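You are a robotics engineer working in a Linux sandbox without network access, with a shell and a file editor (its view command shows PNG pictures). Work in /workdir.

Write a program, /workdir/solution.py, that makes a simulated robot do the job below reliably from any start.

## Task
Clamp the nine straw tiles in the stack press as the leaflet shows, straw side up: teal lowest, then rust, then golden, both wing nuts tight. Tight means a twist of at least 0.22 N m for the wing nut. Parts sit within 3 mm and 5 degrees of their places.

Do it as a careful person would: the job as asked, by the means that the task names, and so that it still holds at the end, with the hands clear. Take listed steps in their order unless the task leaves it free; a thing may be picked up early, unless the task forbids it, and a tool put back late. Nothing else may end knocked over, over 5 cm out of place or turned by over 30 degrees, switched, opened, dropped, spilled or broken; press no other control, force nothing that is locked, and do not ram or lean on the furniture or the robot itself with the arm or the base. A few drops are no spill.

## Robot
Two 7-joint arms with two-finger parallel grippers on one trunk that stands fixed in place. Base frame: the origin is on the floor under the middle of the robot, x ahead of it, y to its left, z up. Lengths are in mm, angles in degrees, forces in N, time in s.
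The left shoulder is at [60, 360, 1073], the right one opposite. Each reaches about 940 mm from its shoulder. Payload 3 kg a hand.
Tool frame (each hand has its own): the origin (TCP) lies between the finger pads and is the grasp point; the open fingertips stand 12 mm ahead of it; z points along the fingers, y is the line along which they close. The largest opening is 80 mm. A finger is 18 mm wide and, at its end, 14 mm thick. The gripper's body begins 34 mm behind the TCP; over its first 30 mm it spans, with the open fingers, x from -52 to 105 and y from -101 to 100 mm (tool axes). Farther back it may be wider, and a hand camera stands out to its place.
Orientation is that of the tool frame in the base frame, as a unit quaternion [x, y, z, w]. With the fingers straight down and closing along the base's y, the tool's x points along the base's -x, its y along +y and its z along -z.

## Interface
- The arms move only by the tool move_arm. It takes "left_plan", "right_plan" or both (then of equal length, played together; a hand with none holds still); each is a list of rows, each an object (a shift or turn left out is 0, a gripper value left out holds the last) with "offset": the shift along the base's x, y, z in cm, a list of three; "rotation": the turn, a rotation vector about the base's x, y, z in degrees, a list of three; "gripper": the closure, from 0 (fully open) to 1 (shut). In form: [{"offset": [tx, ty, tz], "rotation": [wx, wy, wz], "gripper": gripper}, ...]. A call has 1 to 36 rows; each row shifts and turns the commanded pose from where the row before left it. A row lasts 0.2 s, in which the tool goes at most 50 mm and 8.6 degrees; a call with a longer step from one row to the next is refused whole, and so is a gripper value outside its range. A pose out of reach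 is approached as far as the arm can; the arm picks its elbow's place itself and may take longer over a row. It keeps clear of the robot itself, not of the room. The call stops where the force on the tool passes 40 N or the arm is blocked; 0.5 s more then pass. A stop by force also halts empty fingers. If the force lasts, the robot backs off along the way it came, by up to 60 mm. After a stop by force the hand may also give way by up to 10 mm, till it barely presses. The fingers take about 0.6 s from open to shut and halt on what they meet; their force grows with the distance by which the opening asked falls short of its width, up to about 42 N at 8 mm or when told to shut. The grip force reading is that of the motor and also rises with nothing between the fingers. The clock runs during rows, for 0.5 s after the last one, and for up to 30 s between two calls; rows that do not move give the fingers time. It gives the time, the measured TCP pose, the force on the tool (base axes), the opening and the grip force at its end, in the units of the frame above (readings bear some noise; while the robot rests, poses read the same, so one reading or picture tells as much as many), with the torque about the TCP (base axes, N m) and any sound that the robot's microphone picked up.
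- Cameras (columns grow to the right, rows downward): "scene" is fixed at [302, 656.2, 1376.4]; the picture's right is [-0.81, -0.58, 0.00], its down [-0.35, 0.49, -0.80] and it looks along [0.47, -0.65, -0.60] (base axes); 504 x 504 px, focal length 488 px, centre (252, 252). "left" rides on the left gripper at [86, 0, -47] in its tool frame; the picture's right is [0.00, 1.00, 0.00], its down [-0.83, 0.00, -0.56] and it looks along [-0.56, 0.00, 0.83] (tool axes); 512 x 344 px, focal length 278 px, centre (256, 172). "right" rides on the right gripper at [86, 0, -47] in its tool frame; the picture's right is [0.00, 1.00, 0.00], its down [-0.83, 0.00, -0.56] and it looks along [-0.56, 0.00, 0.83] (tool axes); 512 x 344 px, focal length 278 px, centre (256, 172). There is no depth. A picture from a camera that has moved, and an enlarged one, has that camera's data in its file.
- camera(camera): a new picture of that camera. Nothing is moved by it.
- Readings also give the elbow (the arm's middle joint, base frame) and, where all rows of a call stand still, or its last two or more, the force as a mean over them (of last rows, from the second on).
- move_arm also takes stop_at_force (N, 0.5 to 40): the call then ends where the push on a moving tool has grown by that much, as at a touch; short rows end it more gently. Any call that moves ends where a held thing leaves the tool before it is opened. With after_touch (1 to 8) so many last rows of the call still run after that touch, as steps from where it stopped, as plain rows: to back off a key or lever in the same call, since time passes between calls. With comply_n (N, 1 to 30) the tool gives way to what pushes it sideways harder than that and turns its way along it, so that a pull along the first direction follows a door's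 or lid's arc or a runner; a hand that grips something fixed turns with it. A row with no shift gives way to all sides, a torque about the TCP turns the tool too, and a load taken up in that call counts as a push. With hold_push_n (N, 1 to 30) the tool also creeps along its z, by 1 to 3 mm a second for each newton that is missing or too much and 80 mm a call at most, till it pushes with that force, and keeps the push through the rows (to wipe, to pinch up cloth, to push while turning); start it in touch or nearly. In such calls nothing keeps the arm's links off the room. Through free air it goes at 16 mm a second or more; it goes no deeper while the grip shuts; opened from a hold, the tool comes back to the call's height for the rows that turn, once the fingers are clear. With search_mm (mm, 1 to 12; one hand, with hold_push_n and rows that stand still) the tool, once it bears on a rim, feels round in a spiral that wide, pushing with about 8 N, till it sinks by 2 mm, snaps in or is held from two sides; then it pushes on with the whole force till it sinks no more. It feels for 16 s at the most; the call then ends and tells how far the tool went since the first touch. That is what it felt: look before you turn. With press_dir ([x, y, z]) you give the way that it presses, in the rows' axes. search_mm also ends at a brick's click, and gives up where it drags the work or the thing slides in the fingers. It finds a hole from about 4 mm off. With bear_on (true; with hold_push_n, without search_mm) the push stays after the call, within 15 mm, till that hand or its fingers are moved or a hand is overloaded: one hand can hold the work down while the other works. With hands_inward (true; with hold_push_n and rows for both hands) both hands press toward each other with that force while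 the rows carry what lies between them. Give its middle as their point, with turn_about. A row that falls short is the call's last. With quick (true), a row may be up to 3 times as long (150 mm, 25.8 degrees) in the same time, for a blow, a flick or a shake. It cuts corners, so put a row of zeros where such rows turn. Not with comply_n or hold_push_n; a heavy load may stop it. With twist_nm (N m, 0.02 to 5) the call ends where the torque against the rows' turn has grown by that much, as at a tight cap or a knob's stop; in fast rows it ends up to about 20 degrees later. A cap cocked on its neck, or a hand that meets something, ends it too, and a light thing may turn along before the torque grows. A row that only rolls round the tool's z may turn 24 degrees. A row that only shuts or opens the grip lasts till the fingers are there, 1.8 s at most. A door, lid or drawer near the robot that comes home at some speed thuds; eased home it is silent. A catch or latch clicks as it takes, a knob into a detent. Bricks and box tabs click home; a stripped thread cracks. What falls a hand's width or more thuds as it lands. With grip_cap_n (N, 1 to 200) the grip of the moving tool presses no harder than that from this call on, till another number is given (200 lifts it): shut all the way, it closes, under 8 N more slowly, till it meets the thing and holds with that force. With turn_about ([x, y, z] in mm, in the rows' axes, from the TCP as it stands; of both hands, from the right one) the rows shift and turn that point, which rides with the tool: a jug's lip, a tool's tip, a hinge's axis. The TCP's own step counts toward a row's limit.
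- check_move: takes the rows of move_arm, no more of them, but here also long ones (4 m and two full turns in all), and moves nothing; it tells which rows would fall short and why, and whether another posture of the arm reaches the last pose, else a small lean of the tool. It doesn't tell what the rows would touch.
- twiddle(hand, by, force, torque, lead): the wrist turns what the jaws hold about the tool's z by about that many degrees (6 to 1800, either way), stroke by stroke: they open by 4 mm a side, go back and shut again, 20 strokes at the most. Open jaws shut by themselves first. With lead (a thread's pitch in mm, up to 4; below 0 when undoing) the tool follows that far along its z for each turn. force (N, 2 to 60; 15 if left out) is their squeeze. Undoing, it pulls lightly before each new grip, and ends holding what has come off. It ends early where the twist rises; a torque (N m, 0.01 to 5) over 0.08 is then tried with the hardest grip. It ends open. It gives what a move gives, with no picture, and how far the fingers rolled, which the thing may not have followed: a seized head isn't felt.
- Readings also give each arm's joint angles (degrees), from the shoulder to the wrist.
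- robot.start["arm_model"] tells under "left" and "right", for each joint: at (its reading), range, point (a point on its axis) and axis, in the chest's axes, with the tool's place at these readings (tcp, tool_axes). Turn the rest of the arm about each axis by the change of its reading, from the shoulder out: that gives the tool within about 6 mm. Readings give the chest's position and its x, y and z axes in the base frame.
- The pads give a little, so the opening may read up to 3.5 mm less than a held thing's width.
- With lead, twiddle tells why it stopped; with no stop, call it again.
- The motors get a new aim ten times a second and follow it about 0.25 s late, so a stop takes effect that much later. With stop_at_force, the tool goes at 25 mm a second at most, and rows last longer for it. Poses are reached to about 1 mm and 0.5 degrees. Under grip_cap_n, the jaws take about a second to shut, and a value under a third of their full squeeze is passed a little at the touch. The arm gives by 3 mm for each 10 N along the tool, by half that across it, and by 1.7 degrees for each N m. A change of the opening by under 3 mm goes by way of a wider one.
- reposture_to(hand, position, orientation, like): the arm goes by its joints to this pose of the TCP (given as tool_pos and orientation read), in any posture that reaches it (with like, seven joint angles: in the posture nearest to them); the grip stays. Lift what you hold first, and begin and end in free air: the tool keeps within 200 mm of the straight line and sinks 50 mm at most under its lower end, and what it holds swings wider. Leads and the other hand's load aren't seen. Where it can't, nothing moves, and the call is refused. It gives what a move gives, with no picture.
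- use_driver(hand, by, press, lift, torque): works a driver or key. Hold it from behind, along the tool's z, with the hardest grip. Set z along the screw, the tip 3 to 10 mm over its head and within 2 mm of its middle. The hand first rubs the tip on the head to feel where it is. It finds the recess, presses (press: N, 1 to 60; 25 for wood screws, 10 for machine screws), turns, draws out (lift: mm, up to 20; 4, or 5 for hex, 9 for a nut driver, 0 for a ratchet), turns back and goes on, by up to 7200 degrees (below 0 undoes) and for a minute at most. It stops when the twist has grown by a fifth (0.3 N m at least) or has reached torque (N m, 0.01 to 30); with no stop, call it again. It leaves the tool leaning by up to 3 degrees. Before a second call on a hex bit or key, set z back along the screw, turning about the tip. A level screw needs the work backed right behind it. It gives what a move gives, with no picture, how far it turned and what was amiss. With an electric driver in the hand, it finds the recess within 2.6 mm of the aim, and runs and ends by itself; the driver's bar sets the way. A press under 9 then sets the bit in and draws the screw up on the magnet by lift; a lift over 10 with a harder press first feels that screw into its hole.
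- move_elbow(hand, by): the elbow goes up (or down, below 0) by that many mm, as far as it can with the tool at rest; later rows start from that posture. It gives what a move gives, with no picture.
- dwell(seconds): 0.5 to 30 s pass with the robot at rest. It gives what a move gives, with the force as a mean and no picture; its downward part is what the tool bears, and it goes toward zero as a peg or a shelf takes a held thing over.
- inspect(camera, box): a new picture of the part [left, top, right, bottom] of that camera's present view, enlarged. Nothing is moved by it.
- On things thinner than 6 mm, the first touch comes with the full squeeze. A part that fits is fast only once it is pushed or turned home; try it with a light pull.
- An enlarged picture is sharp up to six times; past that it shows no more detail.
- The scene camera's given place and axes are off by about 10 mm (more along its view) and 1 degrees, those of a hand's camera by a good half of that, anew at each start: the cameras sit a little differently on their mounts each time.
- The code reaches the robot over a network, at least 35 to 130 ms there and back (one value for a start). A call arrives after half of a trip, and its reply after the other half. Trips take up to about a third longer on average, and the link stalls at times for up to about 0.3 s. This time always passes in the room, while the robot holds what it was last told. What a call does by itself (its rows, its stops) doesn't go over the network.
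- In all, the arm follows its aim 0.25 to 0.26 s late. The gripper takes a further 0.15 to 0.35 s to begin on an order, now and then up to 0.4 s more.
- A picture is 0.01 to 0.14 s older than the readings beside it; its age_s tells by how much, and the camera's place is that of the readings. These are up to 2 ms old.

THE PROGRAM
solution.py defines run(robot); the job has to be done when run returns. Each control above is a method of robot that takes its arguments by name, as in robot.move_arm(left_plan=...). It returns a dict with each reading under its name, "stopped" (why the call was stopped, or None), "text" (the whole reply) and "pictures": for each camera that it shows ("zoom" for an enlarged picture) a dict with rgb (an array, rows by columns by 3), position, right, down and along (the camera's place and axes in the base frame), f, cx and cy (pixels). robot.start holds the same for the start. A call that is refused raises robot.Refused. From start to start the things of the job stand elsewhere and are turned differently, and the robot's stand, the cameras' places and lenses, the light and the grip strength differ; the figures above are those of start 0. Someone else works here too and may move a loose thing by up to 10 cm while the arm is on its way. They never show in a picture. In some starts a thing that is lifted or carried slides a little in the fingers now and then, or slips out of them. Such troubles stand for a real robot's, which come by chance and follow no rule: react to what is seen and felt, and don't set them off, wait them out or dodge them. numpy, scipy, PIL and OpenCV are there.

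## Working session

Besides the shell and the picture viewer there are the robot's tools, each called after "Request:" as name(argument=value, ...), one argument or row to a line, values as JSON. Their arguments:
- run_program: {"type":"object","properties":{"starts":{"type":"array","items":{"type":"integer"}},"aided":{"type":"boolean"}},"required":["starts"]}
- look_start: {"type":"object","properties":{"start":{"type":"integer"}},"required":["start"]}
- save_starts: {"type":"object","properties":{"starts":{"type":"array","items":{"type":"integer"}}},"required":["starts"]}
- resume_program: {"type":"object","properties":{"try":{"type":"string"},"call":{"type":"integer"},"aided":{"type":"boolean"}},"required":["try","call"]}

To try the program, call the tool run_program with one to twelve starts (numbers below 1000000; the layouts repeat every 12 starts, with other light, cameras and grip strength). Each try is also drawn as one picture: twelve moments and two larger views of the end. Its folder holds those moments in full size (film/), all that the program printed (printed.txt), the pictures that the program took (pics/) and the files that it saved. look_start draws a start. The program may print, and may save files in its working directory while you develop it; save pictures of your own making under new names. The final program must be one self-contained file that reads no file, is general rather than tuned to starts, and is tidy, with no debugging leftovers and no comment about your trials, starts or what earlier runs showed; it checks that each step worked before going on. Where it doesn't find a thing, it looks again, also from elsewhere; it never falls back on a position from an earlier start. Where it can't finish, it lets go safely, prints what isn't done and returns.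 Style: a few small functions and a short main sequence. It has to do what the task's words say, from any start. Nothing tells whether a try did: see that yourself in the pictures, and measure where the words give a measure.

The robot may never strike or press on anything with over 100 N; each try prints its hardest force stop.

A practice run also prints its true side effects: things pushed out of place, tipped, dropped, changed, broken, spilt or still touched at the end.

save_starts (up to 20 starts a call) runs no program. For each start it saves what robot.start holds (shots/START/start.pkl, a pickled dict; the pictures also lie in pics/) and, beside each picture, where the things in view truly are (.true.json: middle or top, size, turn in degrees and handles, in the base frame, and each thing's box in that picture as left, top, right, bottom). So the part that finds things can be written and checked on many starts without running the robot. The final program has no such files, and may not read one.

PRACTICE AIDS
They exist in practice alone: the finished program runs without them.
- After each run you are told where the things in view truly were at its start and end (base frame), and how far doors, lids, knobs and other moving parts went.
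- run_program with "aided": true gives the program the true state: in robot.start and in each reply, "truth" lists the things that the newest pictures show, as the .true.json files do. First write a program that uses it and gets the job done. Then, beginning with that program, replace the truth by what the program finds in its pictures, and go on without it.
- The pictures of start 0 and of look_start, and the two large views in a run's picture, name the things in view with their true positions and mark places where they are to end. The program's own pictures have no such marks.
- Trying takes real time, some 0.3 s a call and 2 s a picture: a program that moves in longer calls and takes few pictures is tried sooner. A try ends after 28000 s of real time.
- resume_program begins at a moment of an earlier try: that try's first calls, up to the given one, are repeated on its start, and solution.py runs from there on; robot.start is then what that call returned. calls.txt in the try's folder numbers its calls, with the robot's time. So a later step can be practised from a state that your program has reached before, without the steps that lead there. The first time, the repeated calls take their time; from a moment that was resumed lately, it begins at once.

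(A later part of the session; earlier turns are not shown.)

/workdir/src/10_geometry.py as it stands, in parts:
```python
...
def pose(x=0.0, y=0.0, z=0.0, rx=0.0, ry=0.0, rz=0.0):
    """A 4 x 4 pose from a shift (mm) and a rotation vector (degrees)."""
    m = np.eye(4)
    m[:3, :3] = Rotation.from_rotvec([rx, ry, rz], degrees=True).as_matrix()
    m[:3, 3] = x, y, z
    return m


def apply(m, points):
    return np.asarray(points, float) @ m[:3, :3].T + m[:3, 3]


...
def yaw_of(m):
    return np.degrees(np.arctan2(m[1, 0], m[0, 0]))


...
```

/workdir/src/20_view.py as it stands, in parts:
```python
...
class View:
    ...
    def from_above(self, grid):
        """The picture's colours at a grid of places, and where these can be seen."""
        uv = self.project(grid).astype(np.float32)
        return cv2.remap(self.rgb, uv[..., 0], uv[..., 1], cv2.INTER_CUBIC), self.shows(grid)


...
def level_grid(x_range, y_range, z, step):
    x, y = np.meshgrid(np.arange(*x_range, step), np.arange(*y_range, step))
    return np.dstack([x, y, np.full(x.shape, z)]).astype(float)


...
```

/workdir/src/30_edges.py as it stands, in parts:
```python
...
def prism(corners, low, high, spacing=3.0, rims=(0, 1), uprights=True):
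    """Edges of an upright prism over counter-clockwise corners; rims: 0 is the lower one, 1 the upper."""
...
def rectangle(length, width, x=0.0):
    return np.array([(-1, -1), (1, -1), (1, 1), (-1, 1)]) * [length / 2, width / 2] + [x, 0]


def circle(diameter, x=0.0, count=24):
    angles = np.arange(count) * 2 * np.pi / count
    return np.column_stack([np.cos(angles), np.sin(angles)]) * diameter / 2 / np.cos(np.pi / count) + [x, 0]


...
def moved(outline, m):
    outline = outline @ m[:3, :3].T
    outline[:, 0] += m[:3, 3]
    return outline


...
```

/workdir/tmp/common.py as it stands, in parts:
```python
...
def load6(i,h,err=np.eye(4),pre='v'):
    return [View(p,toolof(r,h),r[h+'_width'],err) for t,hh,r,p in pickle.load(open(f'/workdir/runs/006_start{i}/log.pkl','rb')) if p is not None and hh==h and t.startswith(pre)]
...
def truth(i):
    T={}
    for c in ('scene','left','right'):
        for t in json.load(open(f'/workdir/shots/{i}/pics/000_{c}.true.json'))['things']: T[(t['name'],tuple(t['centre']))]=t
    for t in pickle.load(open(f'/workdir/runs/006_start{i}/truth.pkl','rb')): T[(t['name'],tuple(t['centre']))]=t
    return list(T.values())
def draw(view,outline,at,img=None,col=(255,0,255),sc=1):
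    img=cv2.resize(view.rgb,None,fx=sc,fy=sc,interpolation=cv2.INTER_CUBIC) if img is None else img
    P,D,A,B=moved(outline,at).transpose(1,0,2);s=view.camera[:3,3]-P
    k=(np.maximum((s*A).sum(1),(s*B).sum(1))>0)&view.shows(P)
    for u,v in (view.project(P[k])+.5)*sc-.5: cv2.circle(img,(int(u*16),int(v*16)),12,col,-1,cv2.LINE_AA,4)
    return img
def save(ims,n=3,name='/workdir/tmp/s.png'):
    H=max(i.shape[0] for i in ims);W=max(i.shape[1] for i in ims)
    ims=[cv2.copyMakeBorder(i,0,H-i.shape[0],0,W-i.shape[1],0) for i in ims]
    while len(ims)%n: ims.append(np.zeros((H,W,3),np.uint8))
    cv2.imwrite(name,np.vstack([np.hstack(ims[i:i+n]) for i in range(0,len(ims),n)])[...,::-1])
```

View /workdir/tmp/s.png

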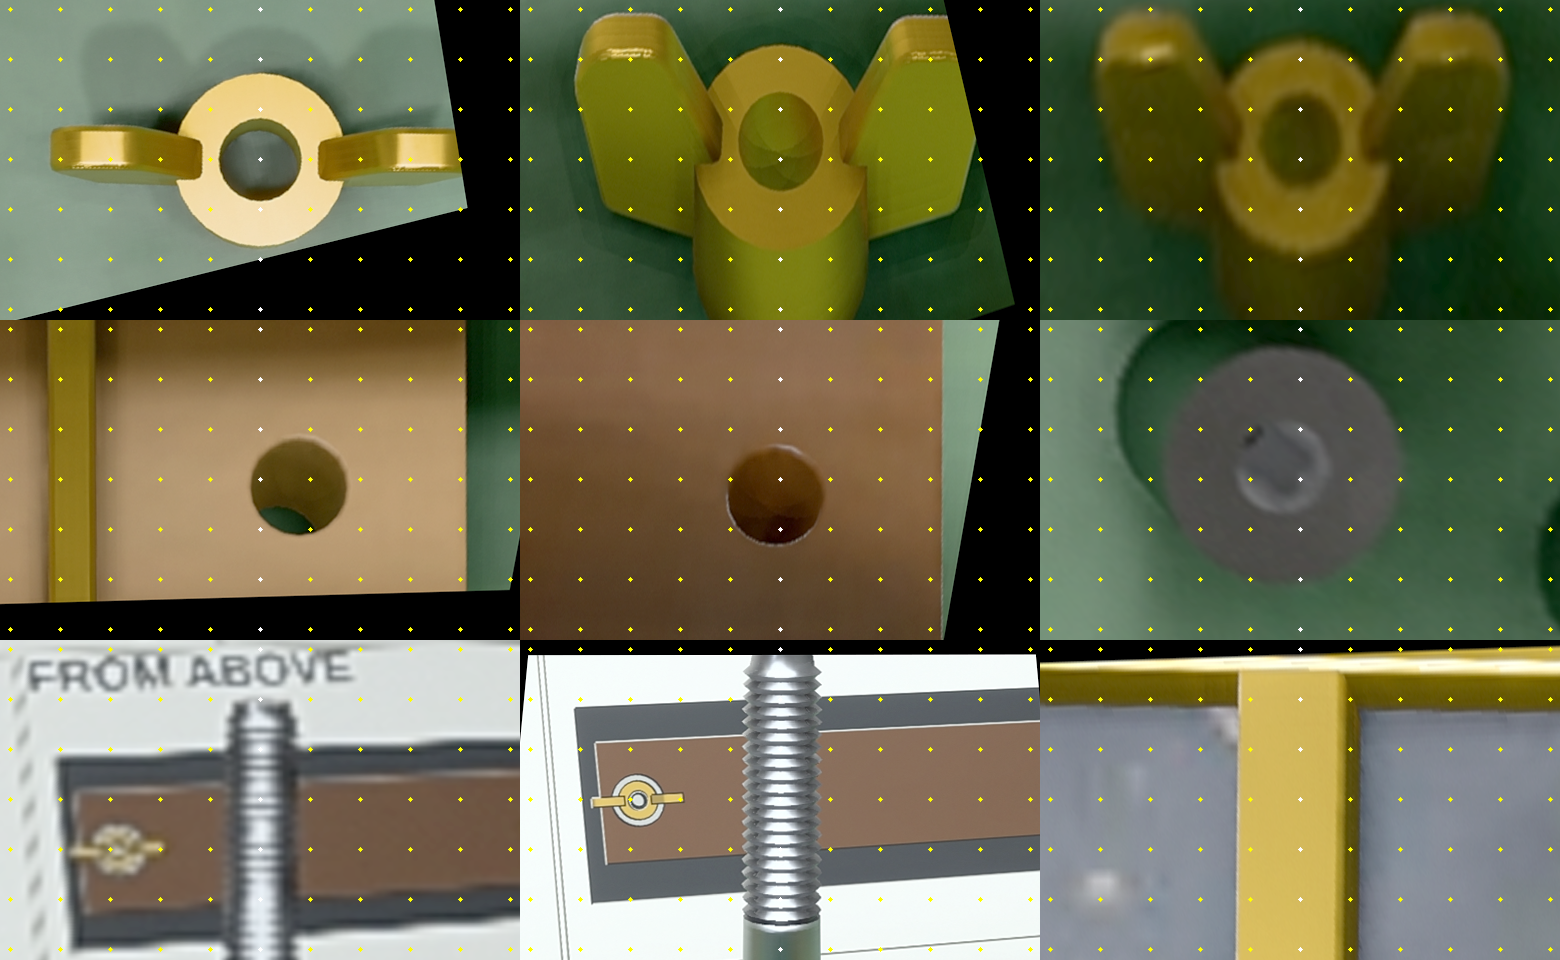

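```bash
cd /workdir
cat > src/40_parts.py <<'E'


# ---------------------------------------------------------------- the parts
# Each part's origin is the middle of its underside, with x along its length.

STUDS, STUD_TIP, POCKETS = (-110, 110), 109, (60, 0, -60)
BEAD, PITCH = 2, 1.25

# Surface tints: log(red / green) and log(blue / green), less those of the table.
TINTS = dict(table=(0, 0), shadow=(-0.35, -0.35), teal=(-0.65, 0.35), rust=(0.88, -0.44), straw=(0.44, -0.27),
             walnut=(0.65, -0.33), grey=(0.25, 0.24), brass=(0.46, -1.05))


class Kind:
    """size: length, width, height; span: its width between the fingers; turns: its symmetry about z."""

    def __init__(self, name, size, outline, tints, turns, span=None, footprint=None):
        self.name, self.size, self.outline, self.tints, self.turns = name, size, outline, tints, turns
        self.span = span or size[1]
        self.footprint = rectangle(*size[:2]) if footprint is None else footprint
        self.box = [(-size[0] / 2, -size[1] / 2, 0), (size[0] / 2, size[1] / 2, size[2])]


def beads(z):
    return np.vstack([rim(rectangle(179, 56), z + BEAD)]
                     + [rim(rectangle(49.6, 49.6, x)[::-1], z + BEAD) for x in POCKETS])


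def plank(height):
    return np.vstack([prism(rectangle(254, 56), 0, height)] + [rim(circle(9.7, x)[::-1], height) for x in STUDS])


def ring(diameter, bore, height):
    return np.vstack([prism(circle(diameter, count=36), 0, height, uprights=False), rim(circle(bore)[::-1], height)])


def wings():
    wing = prism([(8.5, 3), (17.5, 6), (20.8, 17.5), (18.8, 21.5), (13, 21.5), (6, 10.5)], -2.2, 2.2, 1.5)
    wing = wing[(wing[:, 0, 0] > 9) & (abs(wing[:, 1, 2]) < 0.5)]
    return np.vstack([moved(wing, pose(rz=turn) @ pose(rx=90)) for turn in (0, 180)])


def bare_caul():
    edges = plank(12)
    under_bead = (abs(edges[:, 0, 0]) < 90) & (edges[:, 0, 2] == 12)
    return edges[~under_bead]


TILE = prism(rectangle(48, 48), 0, 10, spacing=2)
BASE = Kind("base", (270, 90, 20), beads(20), ("grey", "brass"), 2)
CAUL = Kind("caul", (254, 56, 12), np.vstack([bare_caul(), beads(12)]), ("straw", "brass"), 2)
BAR = Kind("pressure bar", (254, 56, 18), plank(18), ("walnut", "rust"), 2)
TEAL = Kind("teal tile", (48, 48, 10), TILE, ("teal", "glare"), 4)
RUST = Kind("rust tile", (48, 48, 10), TILE, ("rust", "walnut", "glare"), 4)
GOLDEN = Kind("golden tile", (48, 48, 10), TILE, ("straw", "glare"), 4)
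NUT = Kind("wing nut", (42, 17.6, 22), np.vstack([ring(17.6, 8.4, 10), wings()]), ("brass", "straw", "glare"), 2,
           footprint=np.array([(-21, -3), (0, -10), (21, -3), (21, 3), (0, 10), (-21, 3)]))
WASHER = Kind("washer", (24, 24, 8), ring(24, 9.3, 8), ("grey", "glare"), 12, footprint=circle(24))
KINDS = (BASE, CAUL, BAR, TEAL, RUST, GOLDEN, NUT, WASHER)


class Thing:
    def __init__(self, kind, at):
        self.kind, self.at = kind, at

    def corners(self):
        return apply(self.at, np.column_stack([self.kind.footprint, np.zeros(len(self.kind.footprint))]))


def label_tints(view, grid):
    """A mask for each tint, as seen from above; and where the view shows anything."""
    def tint_of(colours):
        logs = np.log(colours + 8.0)
        return np.stack([logs[..., 0] - logs[..., 1], logs[..., 2] - logs[..., 1], logs[..., 1]], -1)

    pixels = tint_of(view.rgb[::4, ::4]).reshape(-1, 3)
    green = pixels[(pixels[:, :2] < -0.07).all(1)]
    table = np.median(green[green[:, 2] >= np.median(green[:, 2])], 0) if len(green) else np.zeros(3)
    colours, seen = view.from_above(grid)
    tint = tint_of(colours) - table
    nearest = norm(tint[..., None, :2] - np.array(list(TINTS.values())), axis=-1).argmin(-1)
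    masks = {name: seen & (nearest == k) for k, name in enumerate(TINTS)}
    masks["glare"] = masks["grey"] & (tint[..., 2] > 0.2)
    return masks, seen


def stencil(kind, yaw, step):
    """Masks of a part's footprint and of a band round it, each summing to one."""
    half = int((norm(kind.size[:2]) / 2 + 14) / step)
    body = np.zeros((2 * half + 1,) * 2, np.uint8)
    corners = kind.footprint @ pose(rz=yaw)[:2, :2].T / step + half
    cv2.fillConvexPoly(body, np.rint(corners * 16).astype(np.int32), 1, shift=4)
    distance = cv2.distanceTransform(1 - body, cv2.DIST_L2, 3) * step
    inside, band = cv2.erode(body, None).astype(np.float32), ((distance > 6) & (distance < 12)).astype(np.float32)
    return inside / inside.sum(), band / band.sum()


def detect(view, grid, kinds=KINDS):
    """The parts that lie flat on the level of the grid, less 7 mm; and a mask of whatever else is there."""
    step, things = grid[0, 1, 0] - grid[0, 0, 0], []
    masks, seen = label_tints(view, grid)
    other = seen & ~masks["table"] & ~masks["shadow"]
    for kind in kinds:
        own = other & np.any([masks[name] for name in kind.tints], 0)
        inner = own - 0.3 * (own & masks["glare"] & (kind is not WASHER)) + 0.4 * ~seen
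        yaws = np.arange(0, 360 / kind.turns, 4 if kind.size[0] > 100 else 15)
        scores = np.array([cv2.filter2D(inner.astype(np.float32), -1, inside)
                           - cv2.filter2D((0.7 * own + 0.3 * ~seen).astype(np.float32), -1, band)
                           for inside, band in (stencil(kind, yaw, step) for yaw in yaws)])
        while scores.max() > 0.55:
            k, row, column = np.unravel_index(scores.argmax(), scores.shape)
            guess = pose(*grid[row, column] - [0, 0, 7], rz=yaws[k])
            at, share = fit(kind.outline, guess, [view], (6, 6, 1, 0.1, 0.1, min(20, 800 / kind.size[0])), 9)
            local = abs(apply(inv(at), grid))
            cover = (local[..., 0] < kind.size[0] / 2 + 8) & (local[..., 1] < kind.size[1] / 2 + 8)
            scores[:, cover | (norm(grid - grid[row, column], axis=-1) < 10)] = 0
            if share > 0.5:
                things.append(Thing(kind, at))
                other &= ~cover
    return things, other
E
cat > tmp/c6.py <<'E'
exec(open('/workdir/tmp/common.py').read())
E=pickle.load(open('tmp/E.pkl','rb'))
ims=[];err={}
for i in range(12):
    T=truth(i);got=set()
    for h in ('left','right'):
        for v in load6(i,h,E[i,h],'s')+load6(i,h,E[i,h],'v')[:1]:
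            g=level_grid((540,1100),(-560,560),747+(h=='right')*2,2);t0=time.time()
            th,other=detect(v,g);dt=time.time()-t0
            im=v.rgb.copy()
            for t in th:
                draw(v,t.kind.outline,t.at,im)
                key=t.kind.name.split()[0 if 'tile' in t.kind.name else -1]
                c=[(norm(t.at[:2,3]-x['centre'][:2]),j) for j,x in enumerate(T) if key in x['name']]
                d,j=min(c)
                if d>4: print(i,h,'FALSE?',t.kind.name,t.at[:3,3],round(d))
                else:
                    got.add(j);per=360/t.kind.turns
                    err.setdefault(t.kind.name,[]).append([d,abs((yaw_of(t.at)-T[j]['yaw']+per/2)%per-per/2)])
            if i==int(sys.argv[1]): ims.append(im)
    print(i,'missed',[(x['name'],x['centre']) for j,x in enumerate(T) if j not in got and x['centre'][1]<480 and 'leaf' not in x['name']],round(dt,1))
for k,e in err.items(): print(k,np.percentile(e,[50,90,100],axis=0).T.round(1).tolist())
save(ims,2)
E
python3 tmp/c6.py 4
```

```text
0 left FALSE? rust tile [666.92 562.68 740.08] 792
0 left FALSE? rust tile [780.21 560.12 739.97] 798
0 left FALSE? wing nut [869.83 562.51 740.14] 610
0 left FALSE? wing nut [768.07 527.81 740.05] 543
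0 left FALSE? rust tile [1070.26 -136.62  739.76] 269
0 left FALSE? golden tile [1031.77  -31.71  739.87] 278
0 left FALSE? golden tile [1037.48   38.54  739.68] 337
0 left FALSE? wing nut [614.74 117.14 739.92] 115
0 left FALSE? wing nut [618.03 283.75 739.82] 281
0 left FALSE? wing nut [615.83 156.02 739.94] 153
0 left FALSE? wing nut [613.95 241.52 739.9 ] 239
0 left FALSE? wing nut [614.86 206.01 740.  ] 203
0 left FALSE? wing nut [1055.69  -96.23  739.84] 361
0 left FALSE? washer [917.34 169.83 739.95] 287
0 left FALSE? washer [1076.51   56.94  739.86] 422
0 right FALSE? washer [966.68   3.19 742.03] 316
0 right FALSE? washer [956.46  17.65 741.73] 304
0 right FALSE? rust tile [840.57 202.7  742.29] 467
0 right FALSE? rust tile [842.83 272.85 742.2 ] 533
0 right FALSE? rust tile [841.87 232.03 742.2 ] 495
0 right FALSE? golden tile [717.3  215.43 741.85] 439
0 right FALSE? wing nut [804.56 267.21 742.14] 318
0 right FALSE? wing nut [605.66 113.4  741.91] 112
0 right FALSE? wing nut [608.1  167.95 741.99] 166
0 right FALSE? wing nut [1032.88  -33.39  742.15] 337
0 right FALSE? wing nut [1100.26 -215.97  742.23] 435
0 right FALSE? wing nut [1019.59    8.41  742.02] 329
0 right FALSE? washer [1064.88 -219.85  741.86] 493
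0 right FALSE? washer [913.89 165.87 741.78] 282
0 right FALSE? washer [1013.52   45.82  742.26] 359
0 right FALSE? washer [1028.08 -212.67  741.96] 459
0 right FALSE? washer [1000.46   -6.52  742.09] 351
0 right FALSE? washer [1101.55  -82.91  742.19] 467
0 missed [] 7.7
1 left FALSE? rust tile [666.98 561.98 739.97] 759
1 left FALSE? rust tile [779.67 559.04 740.03] 758
1 left FALSE? wing nut [ 953.47 -134.06  739.78] 300
1 left FALSE? wing nut [938.84 -84.8  739.69] 292
1 left FALSE? wing nut [868.52 559.27 740.02] 623
1 left FALSE? wing nut [ 928.24 -125.3   740.01] 275
1 left FALSE? washer [1013.7  -113.92  739.43] 345
1 left FALSE? rust tile [ 949.55 -292.94  740.31] 119
1 left FALSE? rust tile [ 950.52 -222.89  739.92] 154
1 left FALSE? rust tile [ 949.92 -257.3   739.99] 133
1 left FALSE? rust tile [ 963.96 -128.72  740.39] 234
1 left FALSE? wing nut [934.73 -61.91 739.84] 294
1 left FALSE? wing nut [ 921.94 -106.36  739.79] 271
1 left FALSE? wing nut [963.65 -68.03 739.68] 320
1 left FALSE? washer [887.44 -67.93 739.8 ] 213
1 right FALSE? rust tile [ 950.5  -184.08  742.12] 181
1 right FALSE? wing nut [925.9  -95.61 742.  ] 277
1 right FALSE? wing nut [941.46 -38.56 741.89] 308
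1 right FALSE? wing nut [955.98  -8.34 742.15] 327
1 right FALSE? wing nut [927.33 -72.63 741.74] 284
1 right FALSE? wing nut [ 950.62 -291.27  741.9 ] 329
1 right FALSE? washer [ 893.31 -298.18  742.01] 334
1 right FALSE? washer [885.39 -47.49 741.9 ] 209
1 right FALSE? pressure bar [912.12 288.87 742.34] 18
1 right FALSE? rust tile [ 950.62 -212.83  742.14] 160
1 right FALSE? rust tile [ 950.42 -285.99  742.14] 122
1 right FALSE? golden tile [653.62 159.73 741.92] 389
1 right FALSE? golden tile [756.88 234.05 742.1 ] 439
1 right FALSE? golden tile [756.26 188.73 742.08] 394
1 right FALSE? wing nut [891.53 168.53 741.89] 321
1 right FALSE? wing nut [860.38 292.55 741.84] 386
1 right FALSE? wing nut [877.62 222.36 742.05] 344
1 right FALSE? wing nut [868.95 257.37 742.01] 364
1 right FALSE? wing nut [ 771.64 -385.01  742.  ] 263
1 right FALSE? wing nut [ 749.94 -382.23  742.09] 251
1 right FALSE? wing nut [938.12 -50.31 741.86] 301
1 right FALSE? wing nut [ 921.68 -101.23  741.76] 272
1 right FALSE? wing nut [955.15 -80.64 741.7 ] 309
1 right FALSE? wing nut [764.57 277.5  742.13] 323
1 right FALSE? wing nut [964.34 -47.   741.76] 327
1 right FALSE? washer [ 887.65 -127.77  741.91] 227
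1 right FALSE? washer [946.66 118.95 741.73] 316
1 missed [] 8.2
2 left FALSE? rust tile [764.95 558.06 739.71] 761
2 left FALSE? wing nut [633.95  -0.66 739.89] 11
2 left FALSE? wing nut [681.78 557.74 739.97] 571
2 left FALSE? wing nut [986.24 -91.82 739.86] 364
2 left FALSE? washer [928.15 -27.7  739.85] 274
2 left FALSE? wing nut [692.09 266.1  740.06] 284
2 left FALSE? wing nut [707.67 310.54 739.97] 331
2 left FALSE? wing nut [759.65 369.05 739.9 ] 401
2 left FALSE? wing nut [687.72 239.51 739.93] 257
2 left FALSE? wing nut [747.38 301.65 739.81] 334
2 left FALSE? wing nut [719.43 354.02 740.1 ] 376
2 left FALSE? wing nut [738.34 242.33 740.04] 275
2 left FALSE? wing nut [755.43 333.39 740.01] 366
2 left FALSE? wing nut [989.21  14.37 739.77] 359
2 left FALSE? wing nut [710.27 282.05 739.89] 304
2 left FALSE? wing nut [1005.17   66.97  739.78] 382
2 left FALSE? wing nut [962.97  20.99 739.76] 334
2 left FALSE? wing nut [612.14 225.16 740.01] 237
2 left FALSE? wing nut [983.32  41.83 740.2 ] 356
2 left FALSE? washer [ 954.83 -210.88  740.07] 404
2 left FALSE? washer [ 933.66 -192.46  740.23] 376
2 left FALSE? washer [935.68  -1.44 740.21] 272
2 right FALSE? wing nut [959.58  25.37 741.71] 331
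2 right FALSE? wing nut [972.98  77.99 741.66] 353
2 right FALSE? washer [979.99 119.9  742.29] 305
2 right FALSE? rust tile [832.92 243.06 742.42] 455
2 right FALSE? rust tile [ 984.41 -152.63  741.91] 230
2 right FALSE? rust tile [985.57 -86.53 741.93] 271
2 right FALSE? rust tile [ 985.06 -114.26  741.88] 259
2 right FALSE? rust tile [838.69 291.99 742.44] 505
2 right FALSE? wing nut [686.91 204.25 742.1 ] 222
2 right FALSE? wing nut [620.9  196.93 742.1 ] 208
2 right FALSE? wing nut [720.31 197.24 742.1 ] 227
2 right FALSE? wing nut [735.03 263.63 742.27] 294
2 right FALSE? wing nut [806.66 204.82 741.92] 278
2 right FALSE? wing nut [710.07 189.79 742.17] 216
2 right FALSE? wing nut [694.52 241.01 742.11] 260
2 right FALSE? wing nut [987.72  34.78 741.78] 360
2 right FALSE? wing nut [728.97 235.76 742.15] 265
2 right FALSE? wing nut [990.07  59.85 742.17] 366
2 right FALSE? wing nut [975.54   5.48 742.34] 345
2 right FALSE? wing nut [1002.65   77.74  741.73] 382
2 right FALSE? washer [963.67  48.91 742.06] 289
2 missed [] 8.9
3 left FALSE? rust tile [666.49 562.55 740.09] 797
3 left FALSE? rust tile [779.25 559.52 740.01] 792
3 left FALSE? rust tile [1083.78 -179.56  739.5 ] 234
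3 left FALSE? wing nut [782.51 -17.14 739.84] 118
3 left FALSE? wing nut [824.53 -20.87 740.02] 160
3 left FALSE? wing nut [831.51  17.98 740.21] 171
3 left FALSE? wing nut [789.73  40.48 739.87] 140
3 left FALSE? wing nut [801.34 -84.08 739.85] 149
3 left FALSE? washer [788.39  18.83 739.74] 167
3 left FALSE? washer [934.08 199.77 740.04] 330
3 left FALSE? washer [745.79 -32.59 739.83] 153
3 left FALSE? washer [775.89 -41.83 739.75] 183
3 left FALSE? washer [772.61 -71.45 740.08] 199
3 left FALSE? washer [961.43  60.36 739.7 ] 332
3 left FALSE? washer [778.21  75.69 739.77] 149
3 left FALSE? rust tile [1068.65  -95.84  739.73] 275
3 left FALSE? rust tile [1095.25   56.14  740.15] 414
3 left FALSE? golden tile [627.94 303.18 740.35] 567
3 left FALSE? golden tile [641.03 243.94 740.79] 507
3 left FALSE? wing nut [1019.33   57.95  739.66] 363
3 left FALSE? wing nut [1015.48   18.05  739.85] 353
3 left FALSE? wing nut [1045.37   18.25  739.73] 383
3 left FALSE? wing nut [1049.83   57.85  739.77] 393
3 left FALSE? washer [934.53 202.26 740.02] 331
3 left FALSE? washer [1015.99 -164.98  739.92] 451
3 left FALSE? washer [987.44 -21.87 740.04] 369
3 right FALSE? rust tile [1083.65 -122.55  741.46] 267
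3 right FALSE? wing nut [1036.52  113.49  742.48] 396
3 right FALSE? washer [1090.18 -174.59  741.89] 521
3 right FALSE? washer [1024.52 -185.77  741.86] 469
3 right FALSE? washer [1001.68  -98.71  741.91] 408
3 right FALSE? rust tile [1069.92  -86.05  741.83] 283
3 right FALSE? wing nut [662.69 186.64 742.  ] 210
3 right FALSE? wing nut [746.24 161.   742.02] 201
3 right FALSE? wing nut [756.57 241.73 741.95] 280
3 right FALSE? wing nut [1021.57   68.58  741.78] 368
3 right FALSE? wing nut [706.49 199.53 742.06] 226
3 right FALSE? wing nut [1032.59    6.72  742.43] 369
3 right FALSE? wing nut [716.47 246.92 742.26] 275
3 right FALSE? wing nut [1019.23   40.63  741.74] 360
3 right FALSE? wing nut [657.72 209.58 742.14] 233
3 right FALSE? wing nut [1049.33   57.27  741.66] 393
3 right FALSE? wing nut [754.57 206.1  742.01] 246
3 right FALSE? wing nut [1057.99   25.3   742.18] 396
3 right FALSE? washer [936.08 169.71 741.76] 324
3 right FALSE? washer [1020.14  100.59  741.94] 393
3 right FALSE? washer [1103.43  -43.36  742.26] 487
3 missed [] 9.7
4 left FALSE? rust tile [779.46 558.51 739.97] 783
4 left FALSE? rust tile [1088.91 -133.42  739.53] 326
4 left FALSE? wing nut [1033.35 -112.79  740.24] 362
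4 left FALSE? wing nut [1011.34 -147.15  739.96] 349
4 left FALSE? wing nut [765.86 525.59 740.16] 572
4 left FALSE? wing nut [1039.6  -155.02  739.7 ] 378
4 left FALSE? washer [978.34 -42.85 739.78] 345
4 left FALSE? washer [1020.93   91.71  739.69] 362
4 left FALSE? washer [1043.52   87.88  740.12] 385
4 left FALSE? rust tile [1001.01 -289.4   739.77] 186
4 left FALSE? rust tile [1086.08 -100.63  739.45] 343
4 left FALSE? golden tile [643.44 262.41 740.39] 520
4 left FALSE? wing nut [1006.72 -114.39  739.81] 336
4 left FALSE? wing nut [1047.79  -71.04  740.26] 370
4 left FALSE? washer [1006.58   90.82  739.93] 348
4 left FALSE? washer [ 928.36 -294.75  739.71] 427
4 left FALSE? washer [ 951.52 -177.06  739.72] 377
4 right FALSE? rust tile [1002.91 -251.96  741.95] 196
4 right FALSE? wing nut [1028.69 -156.59  742.09] 369
4 right FALSE? washer [ 981.62 -307.79  741.97] 476
4 right FALSE? washer [1001.67  -94.55  742.19] 389
4 right FALSE? rust tile [1013.21 -216.83  741.73] 219
4 right FALSE? rust tile [944.08 339.29 742.15] 594
4 right FALSE? rust tile [954.53 292.74 742.18] 553
4 right FALSE? wing nut [919.91 233.62 741.91] 365
4 right FALSE? wing nut [ 777.57 -393.39  742.17] 358
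4 right FALSE? wing nut [906.29 288.22 742.01] 399
4 right FALSE? wing nut [933.8  179.9  741.86] 337
4 right FALSE? wing nut [646.54 202.54 742.19] 245
4 right FALSE? wing nut [746.3  191.86 742.08] 241
4 right FALSE? wing nut [736.13 186.85 742.23] 234
4 right FALSE? wing nut [766.67 226.07 741.75] 280
4 right FALSE? wing nut [789.57 263.48 742.04] 323
4 right FALSE? wing nut [722.34 234.55 741.77] 278
4 right FALSE? wing nut [1040.04 -103.67  741.69] 367
4 right FALSE? wing nut [1005.12 -110.2   741.78] 334
4 right FALSE? wing nut [1058.39  -70.95  741.75] 381
4 right FALSE? wing nut [1034.58  -56.47  741.82] 356
4 right FALSE? washer [ 933.04 -297.21  742.  ] 432
4 right FALSE? washer [ 932.08 -270.89  741.74] 414
4 missed [] 9.1
5 left FALSE? rust tile [667.85 562.72 740.04] 780
5 left FALSE? wing nut [769.72 527.15 739.85] 549
5 left FALSE? wing nut [870.77 559.25 740.04] 605
5 left FALSE? wing nut [795.07 539.08 739.98] 566
5 left FALSE? wing nut [620.33  -0.03 739.87] 12
5 left FALSE? washer [1005.88  220.05  739.91] 375
5 left FALSE? washer [927.55 -57.16 739.77] 326
5 left FALSE? washer [967.81  86.39 739.8 ] 327
5 left FALSE? washer [ 906.6  -138.63  739.75] 348
5 left FALSE? rust tile [991.53 -85.44 739.86] 288
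5 left FALSE? rust tile [ 978.03 -134.5   739.88] 257
5 left FALSE? golden tile [661.71 323.99 740.28] 546
5 left FALSE? golden tile [670.76 257.15 740.82] 480
5 left FALSE? wing nut [989.28  19.96 739.7 ] 315
5 left FALSE? wing nut [1010.49   53.83  739.73] 341
5 left FALSE? wing nut [1043.06   57.33  739.64] 374
5 left FALSE? wing nut [1032.16   18.32  740.09] 358
5 left FALSE? wing nut [1028.85   82.29  739.95] 366
5 left FALSE? wing nut [1062.15   86.32  739.72] 399
5 right FALSE? wing nut [ 964.69 -181.1   741.73] 334
5 right FALSE? wing nut [1051.72  120.47  741.92] 399
5 right FALSE? wing nut [ 986.79 -146.21  742.45] 338
5 right FALSE? washer [ 960.71 -154.99  742.15] 401
5 right FALSE? washer [ 903.02 -162.37  741.96] 360
5 right FALSE? washer [1010.39   81.13  742.1 ] 370
5 right FALSE? rust tile [ 975.45 -133.33  741.99] 255
5 right FALSE? rust tile [992.87 -69.23 741.99] 297
5 right FALSE? golden tile [753.92 211.97 741.88] 418
5 right FALSE? golden tile [672.85 211.97 742.04] 436
5 right FALSE? golden tile [747.33 167.15 741.91] 374
5 right FALSE? golden tile [1034.67   72.28  741.66] 355
5 right FALSE? wing nut [775.06 264.77 742.06] 296
5 right FALSE? wing nut [735.55 254.5  741.89] 275
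5 right FALSE? wing nut [1066.98  115.72  742.24] 412
5 right FALSE? wing nut [ 771.7  -417.01  742.22] 414
5 right FALSE? wing nut [999.67  17.93 741.9 ] 325
5 right FALSE? washer [ 906.63 -164.95  741.96] 364
5 right FALSE? washer [985.36  36.61 741.83] 354
5 right FALSE? washer [ 935.54 -173.85  742.04] 392
5 right FALSE? washer [962.89  18.85 742.07] 337
5 missed [] 8.2
6 left FALSE? rust tile [779.86 560.2  739.96] 788
6 left FALSE? wing nut [869.39 560.23 740.08] 614
6 left FALSE? wing nut [ 979.73 -117.52  740.44] 376
6 left FALSE? wing nut [682.14 558.46 740.17] 564
6 left FALSE? wing nut [987.65 -84.41 740.04] 375
6 left FALSE? wing nut [768.83 527.47 740.05] 549
6 left FALSE? washer [929.7  104.18 740.04] 262
6 left FALSE? washer [965.96 -96.22 740.19] 318
6 left FALSE? rust tile [ 983.52 -295.85  739.97] 116
6 left FALSE? wing nut [621.9  -80.12 739.94] 78
6 left FALSE? wing nut [994.74 -91.05 739.74] 383
6 left FALSE? wing nut [968.39 -76.23 739.65] 354
6 left FALSE? washer [ 994.03 -347.55  739.83] 489
6 left FALSE? washer [985.3  -34.29 740.18] 320
6 left FALSE? washer [ 920.84 -186.11  739.76] 324
6 right FALSE? rust tile [ 984.32 -250.36  741.83] 135
6 right FALSE? rust tile [ 985.43 -184.9   741.9 ] 179
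6 right FALSE? rust tile [ 984.62 -219.67  741.85] 154
6 right FALSE? wing nut [622.66 -80.33 741.88] 78
6 right FALSE? wing nut [968.18 -96.63 741.93] 359
6 right FALSE? wing nut [967.66 -62.5  741.78] 351
6 right FALSE? rust tile [ 984.93 -211.19  741.8 ] 160
6 right FALSE? golden tile [772.56 221.62 742.01] 452
6 right FALSE? golden tile [661.13 161.12 741.78] 422
6 right FALSE? golden tile [774.94 176.76 742.15] 407
6 right FALSE? golden tile [655.86 208.96 741.81] 469
6 right FALSE? golden tile [995.86 -43.92 741.66] 248
6 right FALSE? wing nut [621.93 -80.14 741.87] 78
6 right FALSE? wing nut [779.76 275.39 742.01] 319
6 right FALSE? wing nut [744.48 259.22 741.84] 289
6 right FALSE? wing nut [ 986.22 -100.9   741.66] 377
6 right FALSE? wing nut [ 957.87 -106.3   741.81] 352
6 right FALSE? washer [935.13 -98.24 742.22] 290
6 right FALSE? washer [961.52 -72.   742.02] 305
6 missed [] 8.1
7 left FALSE? rust tile [665.18 563.53 740.02] 772
7 left FALSE? rust tile [778.13 559.76 740.  ] 764
7 left FALSE? rust tile [1027.85 -117.2   739.72] 295
7 left FALSE? wing nut [988.28 -59.42 739.55] 351
7 left FALSE? wing nut [867.09 560.09 740.02] 642
7 left FALSE? wing nut [975.46 -91.44 740.09] 341
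7 left FALSE? wing nut [766.63 527.33 740.09] 582
7 left FALSE? washer [986.12 135.68 740.03] 352
7 left FALSE? rust tile [ 971.07 -181.72  739.81] 219
7 left FALSE? golden tile [652.27 301.61 740.31] 523
7 left FALSE? golden tile [652.66 240.97 740.45] 463
7 left FALSE? wing nut [ 597.82 -100.65  739.97] 73
7 left FALSE? wing nut [714.2  229.71 740.  ] 280
7 left FALSE? wing nut [751.51 229.41 740.09] 292
7 left FALSE? wing nut [ 600.1  -201.06  740.09] 165
7 left FALSE? wing nut [711.84 268.05 740.04] 317
7 left FALSE? wing nut [721.68 325.3  740.09] 375
7 left FALSE? wing nut [756.02 299.91 740.25] 360
7 left FALSE? wing nut [1002.31  -66.05  739.67] 365
7 left FALSE? wing nut [750.65 268.18 739.85] 328
7 left FALSE? wing nut [999.91 -20.18 739.77] 362
7 left FALSE? wing nut [968.34 -69.19 739.83] 332
7 left FALSE? wing nut [1028.66  -25.73  739.78] 391
7 left FALSE? wing nut [ 956.   -286.34  740.27] 402
7 left FALSE? wing nut [741.67 221.8  740.09] 282
7 left FALSE? washer [982.84 135.7  739.93] 349
7 left FALSE? washer [ 890.15 -251.25  739.91] 365
7 left FALSE? washer [930.66 -87.1  739.99] 301
7 left FALSE? washer [1017.45    7.09  740.05] 366
7 right FALSE? rust tile [ 956.19 -203.15  741.94] 193
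7 right FALSE? rust tile [ 970.97 -143.75  742.  ] 233
7 right FALSE? wing nut [ 595.72 -101.61  741.94] 75
7 right FALSE? pressure bar [925.27 302.25 742.33] 17
7 right FALSE? rust tile [ 970.94 -166.31  741.92] 228
7 right FALSE? golden tile [735.2  239.93 741.98] 480
7 right FALSE? wing nut [ 751.25 -375.73  742.15] 354
7 right FALSE? wing nut [ 596.99 -100.88  742.01] 73
7 right FALSE? wing nut [877.72 277.69 741.98] 398
7 right FALSE? wing nut [670.38 182.38 742.03] 225
7 right FALSE? wing nut [ 724.9  -372.88  742.26] 344
7 right FALSE? wing nut [ 952.01 -271.94  742.22] 390
7 right FALSE? washer [ 895.74 -254.23  742.12] 371
7 right FALSE? washer [938.85 -70.49 742.21] 303
7 missed [] 9.3
8 left FALSE? rust tile [667.98 562.45 740.03] 787
8 left FALSE? rust tile [960.88 -77.66 739.74] 163
8 left FALSE? rust tile [765.68 558.25 739.76] 778
8 left FALSE? wing nut [872.29 560.3  740.03] 593
8 left FALSE? wing nut [ 960.57 -185.08  740.21] 400
8 left FALSE? wing nut [958.46  98.22 739.86] 346
8 left FALSE? wing nut [800.11 550.85 739.8 ] 557
8 left FALSE? washer [1010.88  -86.49  740.13] 362
8 left FALSE? washer [897.21  -6.17 739.94] 254
8 left FALSE? rust tile [960.51 -56.65 740.03] 183
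8 left FALSE? wing nut [600.4  -68.01 739.97] 94
8 left FALSE? wing nut [724.75 225.09 740.12] 227
8 left FALSE? wing nut [698.68 288.35 740.04] 276
8 left FALSE? wing nut [702.8  348.4  740.16] 335
8 left FALSE? wing nut [690.86 240.57 739.93] 228
8 left FALSE? wing nut [738.02 263.35 740.  ] 267
8 left FALSE? wing nut [701.32 318.33 740.03] 305
8 left FALSE? wing nut [745.81 333.73 739.86] 334
8 left FALSE? wing nut [747.84 375.65 740.06] 374
8 left FALSE? wing nut [630.58 302.11 739.92] 278
8 left FALSE? wing nut [941.43  63.1  739.82] 324
8 left FALSE? wing nut [978.21 100.04 739.82] 366
8 left FALSE? wing nut [952.65 104.17 739.82] 342
8 left FALSE? wing nut [965.78  67.36 739.74] 348
8 left FALSE? washer [ 930.32 -165.57  740.07] 299
8 left FALSE? washer [911.01  37.74 740.12] 245
8 left FALSE? washer [964.8  137.99 740.16] 275
8 right FALSE? rust tile [958.03 -75.13 742.01] 164
8 right FALSE? wing nut [598.94 -69.3  741.87] 96
8 right FALSE? wing nut [930.78  57.65 741.42] 313
8 right FALSE? wing nut [1066.34 -161.43  742.51] 483
8 right FALSE? wing nut [936.33  86.15 741.94] 322
8 right FALSE? wing nut [971.52 137.9  741.72] 370
8 right FALSE? washer [952.52 149.14 742.05] 263
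8 right FALSE? wing nut [ 798.61 -402.57  742.06] 462
8 right FALSE? wing nut [ 634.25 -305.78  741.88] 330
8 right FALSE? wing nut [724.24 222.28 742.12] 224
8 right FALSE? wing nut [636.99 199.9  742.08] 177
8 right FALSE? wing nut [707.87 214.18 742.13] 209
8 right FALSE? wing nut [599.65 -68.72 742.  ] 95
8 right FALSE? wing nut [971.13 107.74 741.71] 361
8 right FALSE? wing nut [962.42  81.27 741.79] 347
8 right FALSE? washer [940.74  95.26 742.04] 255
8 right FALSE? washer [950.5  129.07 742.01] 261
8 right FALSE? washer [900.66 125.09 741.91] 212
8 missed [] 7.3
9 left FALSE? rust tile [665.83 562.99 740.01] 781
9 left FALSE? rust tile [779.31 559.34 740.  ] 776
9 left FALSE? wing nut [1022.77 -198.72  740.28] 411
9 left FALSE? wing nut [868.24 560.36 739.92] 628
9 left FALSE? wing nut [652.36 -24.05 740.04] 5
9 left FALSE? washer [981.4   98.99 739.92] 325
9 left FALSE? washer [1054.51 -231.44  740.31] 506
9 left FALSE? rust tile [1030.07  -69.66  739.75] 319
9 left FALSE? wing nut [649.06 -99.53 739.82] 72
9 left FALSE? wing nut [1037.59   80.66  739.74] 403
9 left FALSE? wing nut [1048.12   34.18  739.78] 404
9 left FALSE? wing nut [1062.73   74.98  739.67] 426
9 left FALSE? wing nut [1012.55   34.67  739.76] 369
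9 left FALSE? washer [997.85 222.45 739.82] 369
9 left FALSE? washer [ 950.7  -135.01  739.8 ] 365
9 right FALSE? rust tile [1025.53  -91.77  741.91] 299
9 right FALSE? wing nut [650.38 -99.19 741.96] 71
9 right FALSE? washer [ 957.28 -153.14  742.02] 381
9 right FALSE? washer [987.35 128.24 741.55] 334
9 right FALSE? rust tile [1021.89 -121.11  741.84] 274
9 right FALSE? wing nut [649.76 -99.59 741.94] 72
9 right FALSE? wing nut [832.34 197.87 741.91] 291
9 right FALSE? wing nut [ 802.39 -403.95  741.97] 406
9 right FALSE? wing nut [665.33 213.   741.96] 242
9 right FALSE? wing nut [812.71 258.87 741.85] 330
9 right FALSE? wing nut [731.95 240.75 741.96] 281
9 right FALSE? wing nut [1035.85   94.79  741.61] 406
9 right FALSE? wing nut [768.2  256.03 742.17] 308
9 right FALSE? wing nut [1031.66   34.86  742.27] 388
9 right FALSE? wing nut [1055.27  103.62  741.98] 427
9 right FALSE? wing nut [819.23 288.18 741.96] 359
9 right FALSE? washer [1024.06 -171.89  741.81] 446
9 right FALSE? washer [1046.73  132.75  742.04] 393
9 missed [] 10.1
10 left FALSE? rust tile [667.43 563.4  740.04] 740
10 left FALSE? wing nut [871.26 560.53 740.1 ] 648
10 left FALSE? wing nut [770.67 527.45 739.91] 589
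10 left FALSE? wing nut [795.11 540.45 739.88] 607
10 left FALSE? washer [1003.3   159.98  740.07] 347
10 left FALSE? golden tile [606.71 269.71 740.08] 493
10 left FALSE? wing nut [617.98 151.79 739.91] 205
10 left FALSE? wing nut [1034.04  -55.67  739.86] 380
10 left FALSE? wing nut [625.47 307.96 740.05] 359
10 left FALSE? wing nut [1075.2  -128.16  740.07] 428
10 left FALSE? wing nut [1065.71   -4.25  740.27] 414
10 left FALSE? washer [1040.31  -18.44  740.36] 395
10 left FALSE? washer [ 979.99 -145.45  739.84] 391
10 right FALSE? rust tile [1044.48 -183.09  741.8 ] 242
10 right FALSE? wing nut [1075.3   -85.31  742.41] 423
10 right FALSE? washer [ 981.06 -106.35  741.76] 376
10 right FALSE? rust tile [843.95 287.23 742.31] 472
10 right FALSE? rust tile [843.03 227.97 742.4 ] 415
10 right FALSE? golden tile [702.11 210.4  741.94] 433
10 right FALSE? wing nut [726.69 246.74 742.09] 306
10 right FALSE? wing nut [ 728.88 -361.1   741.9 ] 273
10 right FALSE? wing nut [616.15 186.91 742.01] 240
10 right FALSE? wing nut [808.19 199.59 742.04] 293
10 right FALSE? wing nut [1049.8  -247.92  742.03] 443
10 right FALSE? wing nut [1044.71  -50.39  742.24] 391
10 right FALSE? wing nut [ 704.74 -372.4   742.22] 273
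10 right FALSE? washer [ 973.13 -232.64  741.84] 432
10 right FALSE? washer [1041.05   -3.92  742.29] 392
10 missed [] 6.6
11 left FALSE? rust tile [958.1  -69.22 739.94] 134
11 left FALSE? rust tile [779.34 560.38 739.94] 773
11 left FALSE? wing nut [868.86 560.53 740.14] 611
11 left FALSE? wing nut [680.02 558.59 740.03] 560
11 left FALSE? wing nut [989.36 134.7  739.74] 392
11 left FALSE? wing nut [767.92 528.12 740.15] 546
11 left FALSE? wing nut [966.28 113.06 740.14] 363
11 left FALSE? washer [907.1   52.14 739.8 ] 247
11 left FALSE? washer [904.17  28.56 739.8 ] 252
11 left FALSE? washer [962.25 153.38 740.1 ] 294
11 left FALSE? rust tile [958.99 -37.31 740.2 ] 166
11 left FALSE? rust tile [967.32  28.54 740.13] 232
11 left FALSE? rust tile [962.82  -6.44 740.12] 197
11 left FALSE? wing nut [620.97 194.58 740.  ] 193
11 left FALSE? wing nut [993.52 148.93 739.98] 400
11 left FALSE? wing nut [619.76 236.59 740.04] 235
11 left FALSE? wing nut [1014.71  198.26  739.87] 440
11 left FALSE? washer [958.18 -87.34 739.78] 329
11 left FALSE? washer [934.12 261.89 739.89] 299
11 left FALSE? washer [969.54 169.59 740.26] 303
11 left FALSE? washer [979.36 195.01 740.22] 318
11 left FALSE? washer [955.95 135.92 740.27] 286
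11 right FALSE? wing nut [971.45 105.71 742.05] 365
11 right FALSE? wing nut [958.99 144.74 741.86] 367
11 right FALSE? wing nut [940.02 -83.82 741.84] 330
11 right FALSE? wing nut [963.91 -31.96 742.17] 345
11 right FALSE? wing nut [987.2  199.49 742.02] 416
11 right FALSE? washer [890.89 -67.59 741.9 ] 260
11 right FALSE? washer [937.51  79.92 741.92] 271
11 right FALSE? rust tile [842.65 256.08 742.27] 462
11 right FALSE? rust tile [840.91 302.   742.33] 508
11 right FALSE? rust tile [959.73 -23.67 742.04] 179
11 right FALSE? golden tile [752.95 224.47 742.13] 460
11 right FALSE? wing nut [837.07 216.11 741.88] 304
11 right FALSE? wing nut [760.61 263.77 742.04] 297
11 right FALSE? wing nut [807.16 226.5  741.96] 292
11 right FALSE? wing nut [618.99 193.08 741.99] 191
11 right FALSE? wing nut [961.87 129.94 742.04] 364
11 right FALSE? wing nut [ 643.73 -329.03  741.92] 256
11 right FALSE? wing nut [967.18  74.92 741.72] 354
11 right FALSE? washer [895.77 -68.27 741.98] 265
11 right FALSE? washer [926.08 122.17 742.15] 256
11 missed [] 8.6
base [[0.8, 1.7, 2.9], [0.2, 0.5, 0.8]]
caul [[0.8, 1.4, 1.8], [0.2, 0.5, 0.5]]
pressure bar [[1.0, 1.7, 2.0], [0.2, 0.4, 0.6]]
washer [[1.0, 1.9, 2.5], [4.0, 11.0, 14.0]]
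teal tile [[1.1, 2.4, 3.9], [0.3, 0.9, 20.7]]
golden tile [[1.2, 2.3, 2.9], [0.3, 0.7, 0.9]]
wing nut [[0.8, 1.9, 2.9], [0.4, 1.6, 8.3]]
rust tile [[0.9, 2.1, 3.8], [0.3, 0.8, 1.3]]
```

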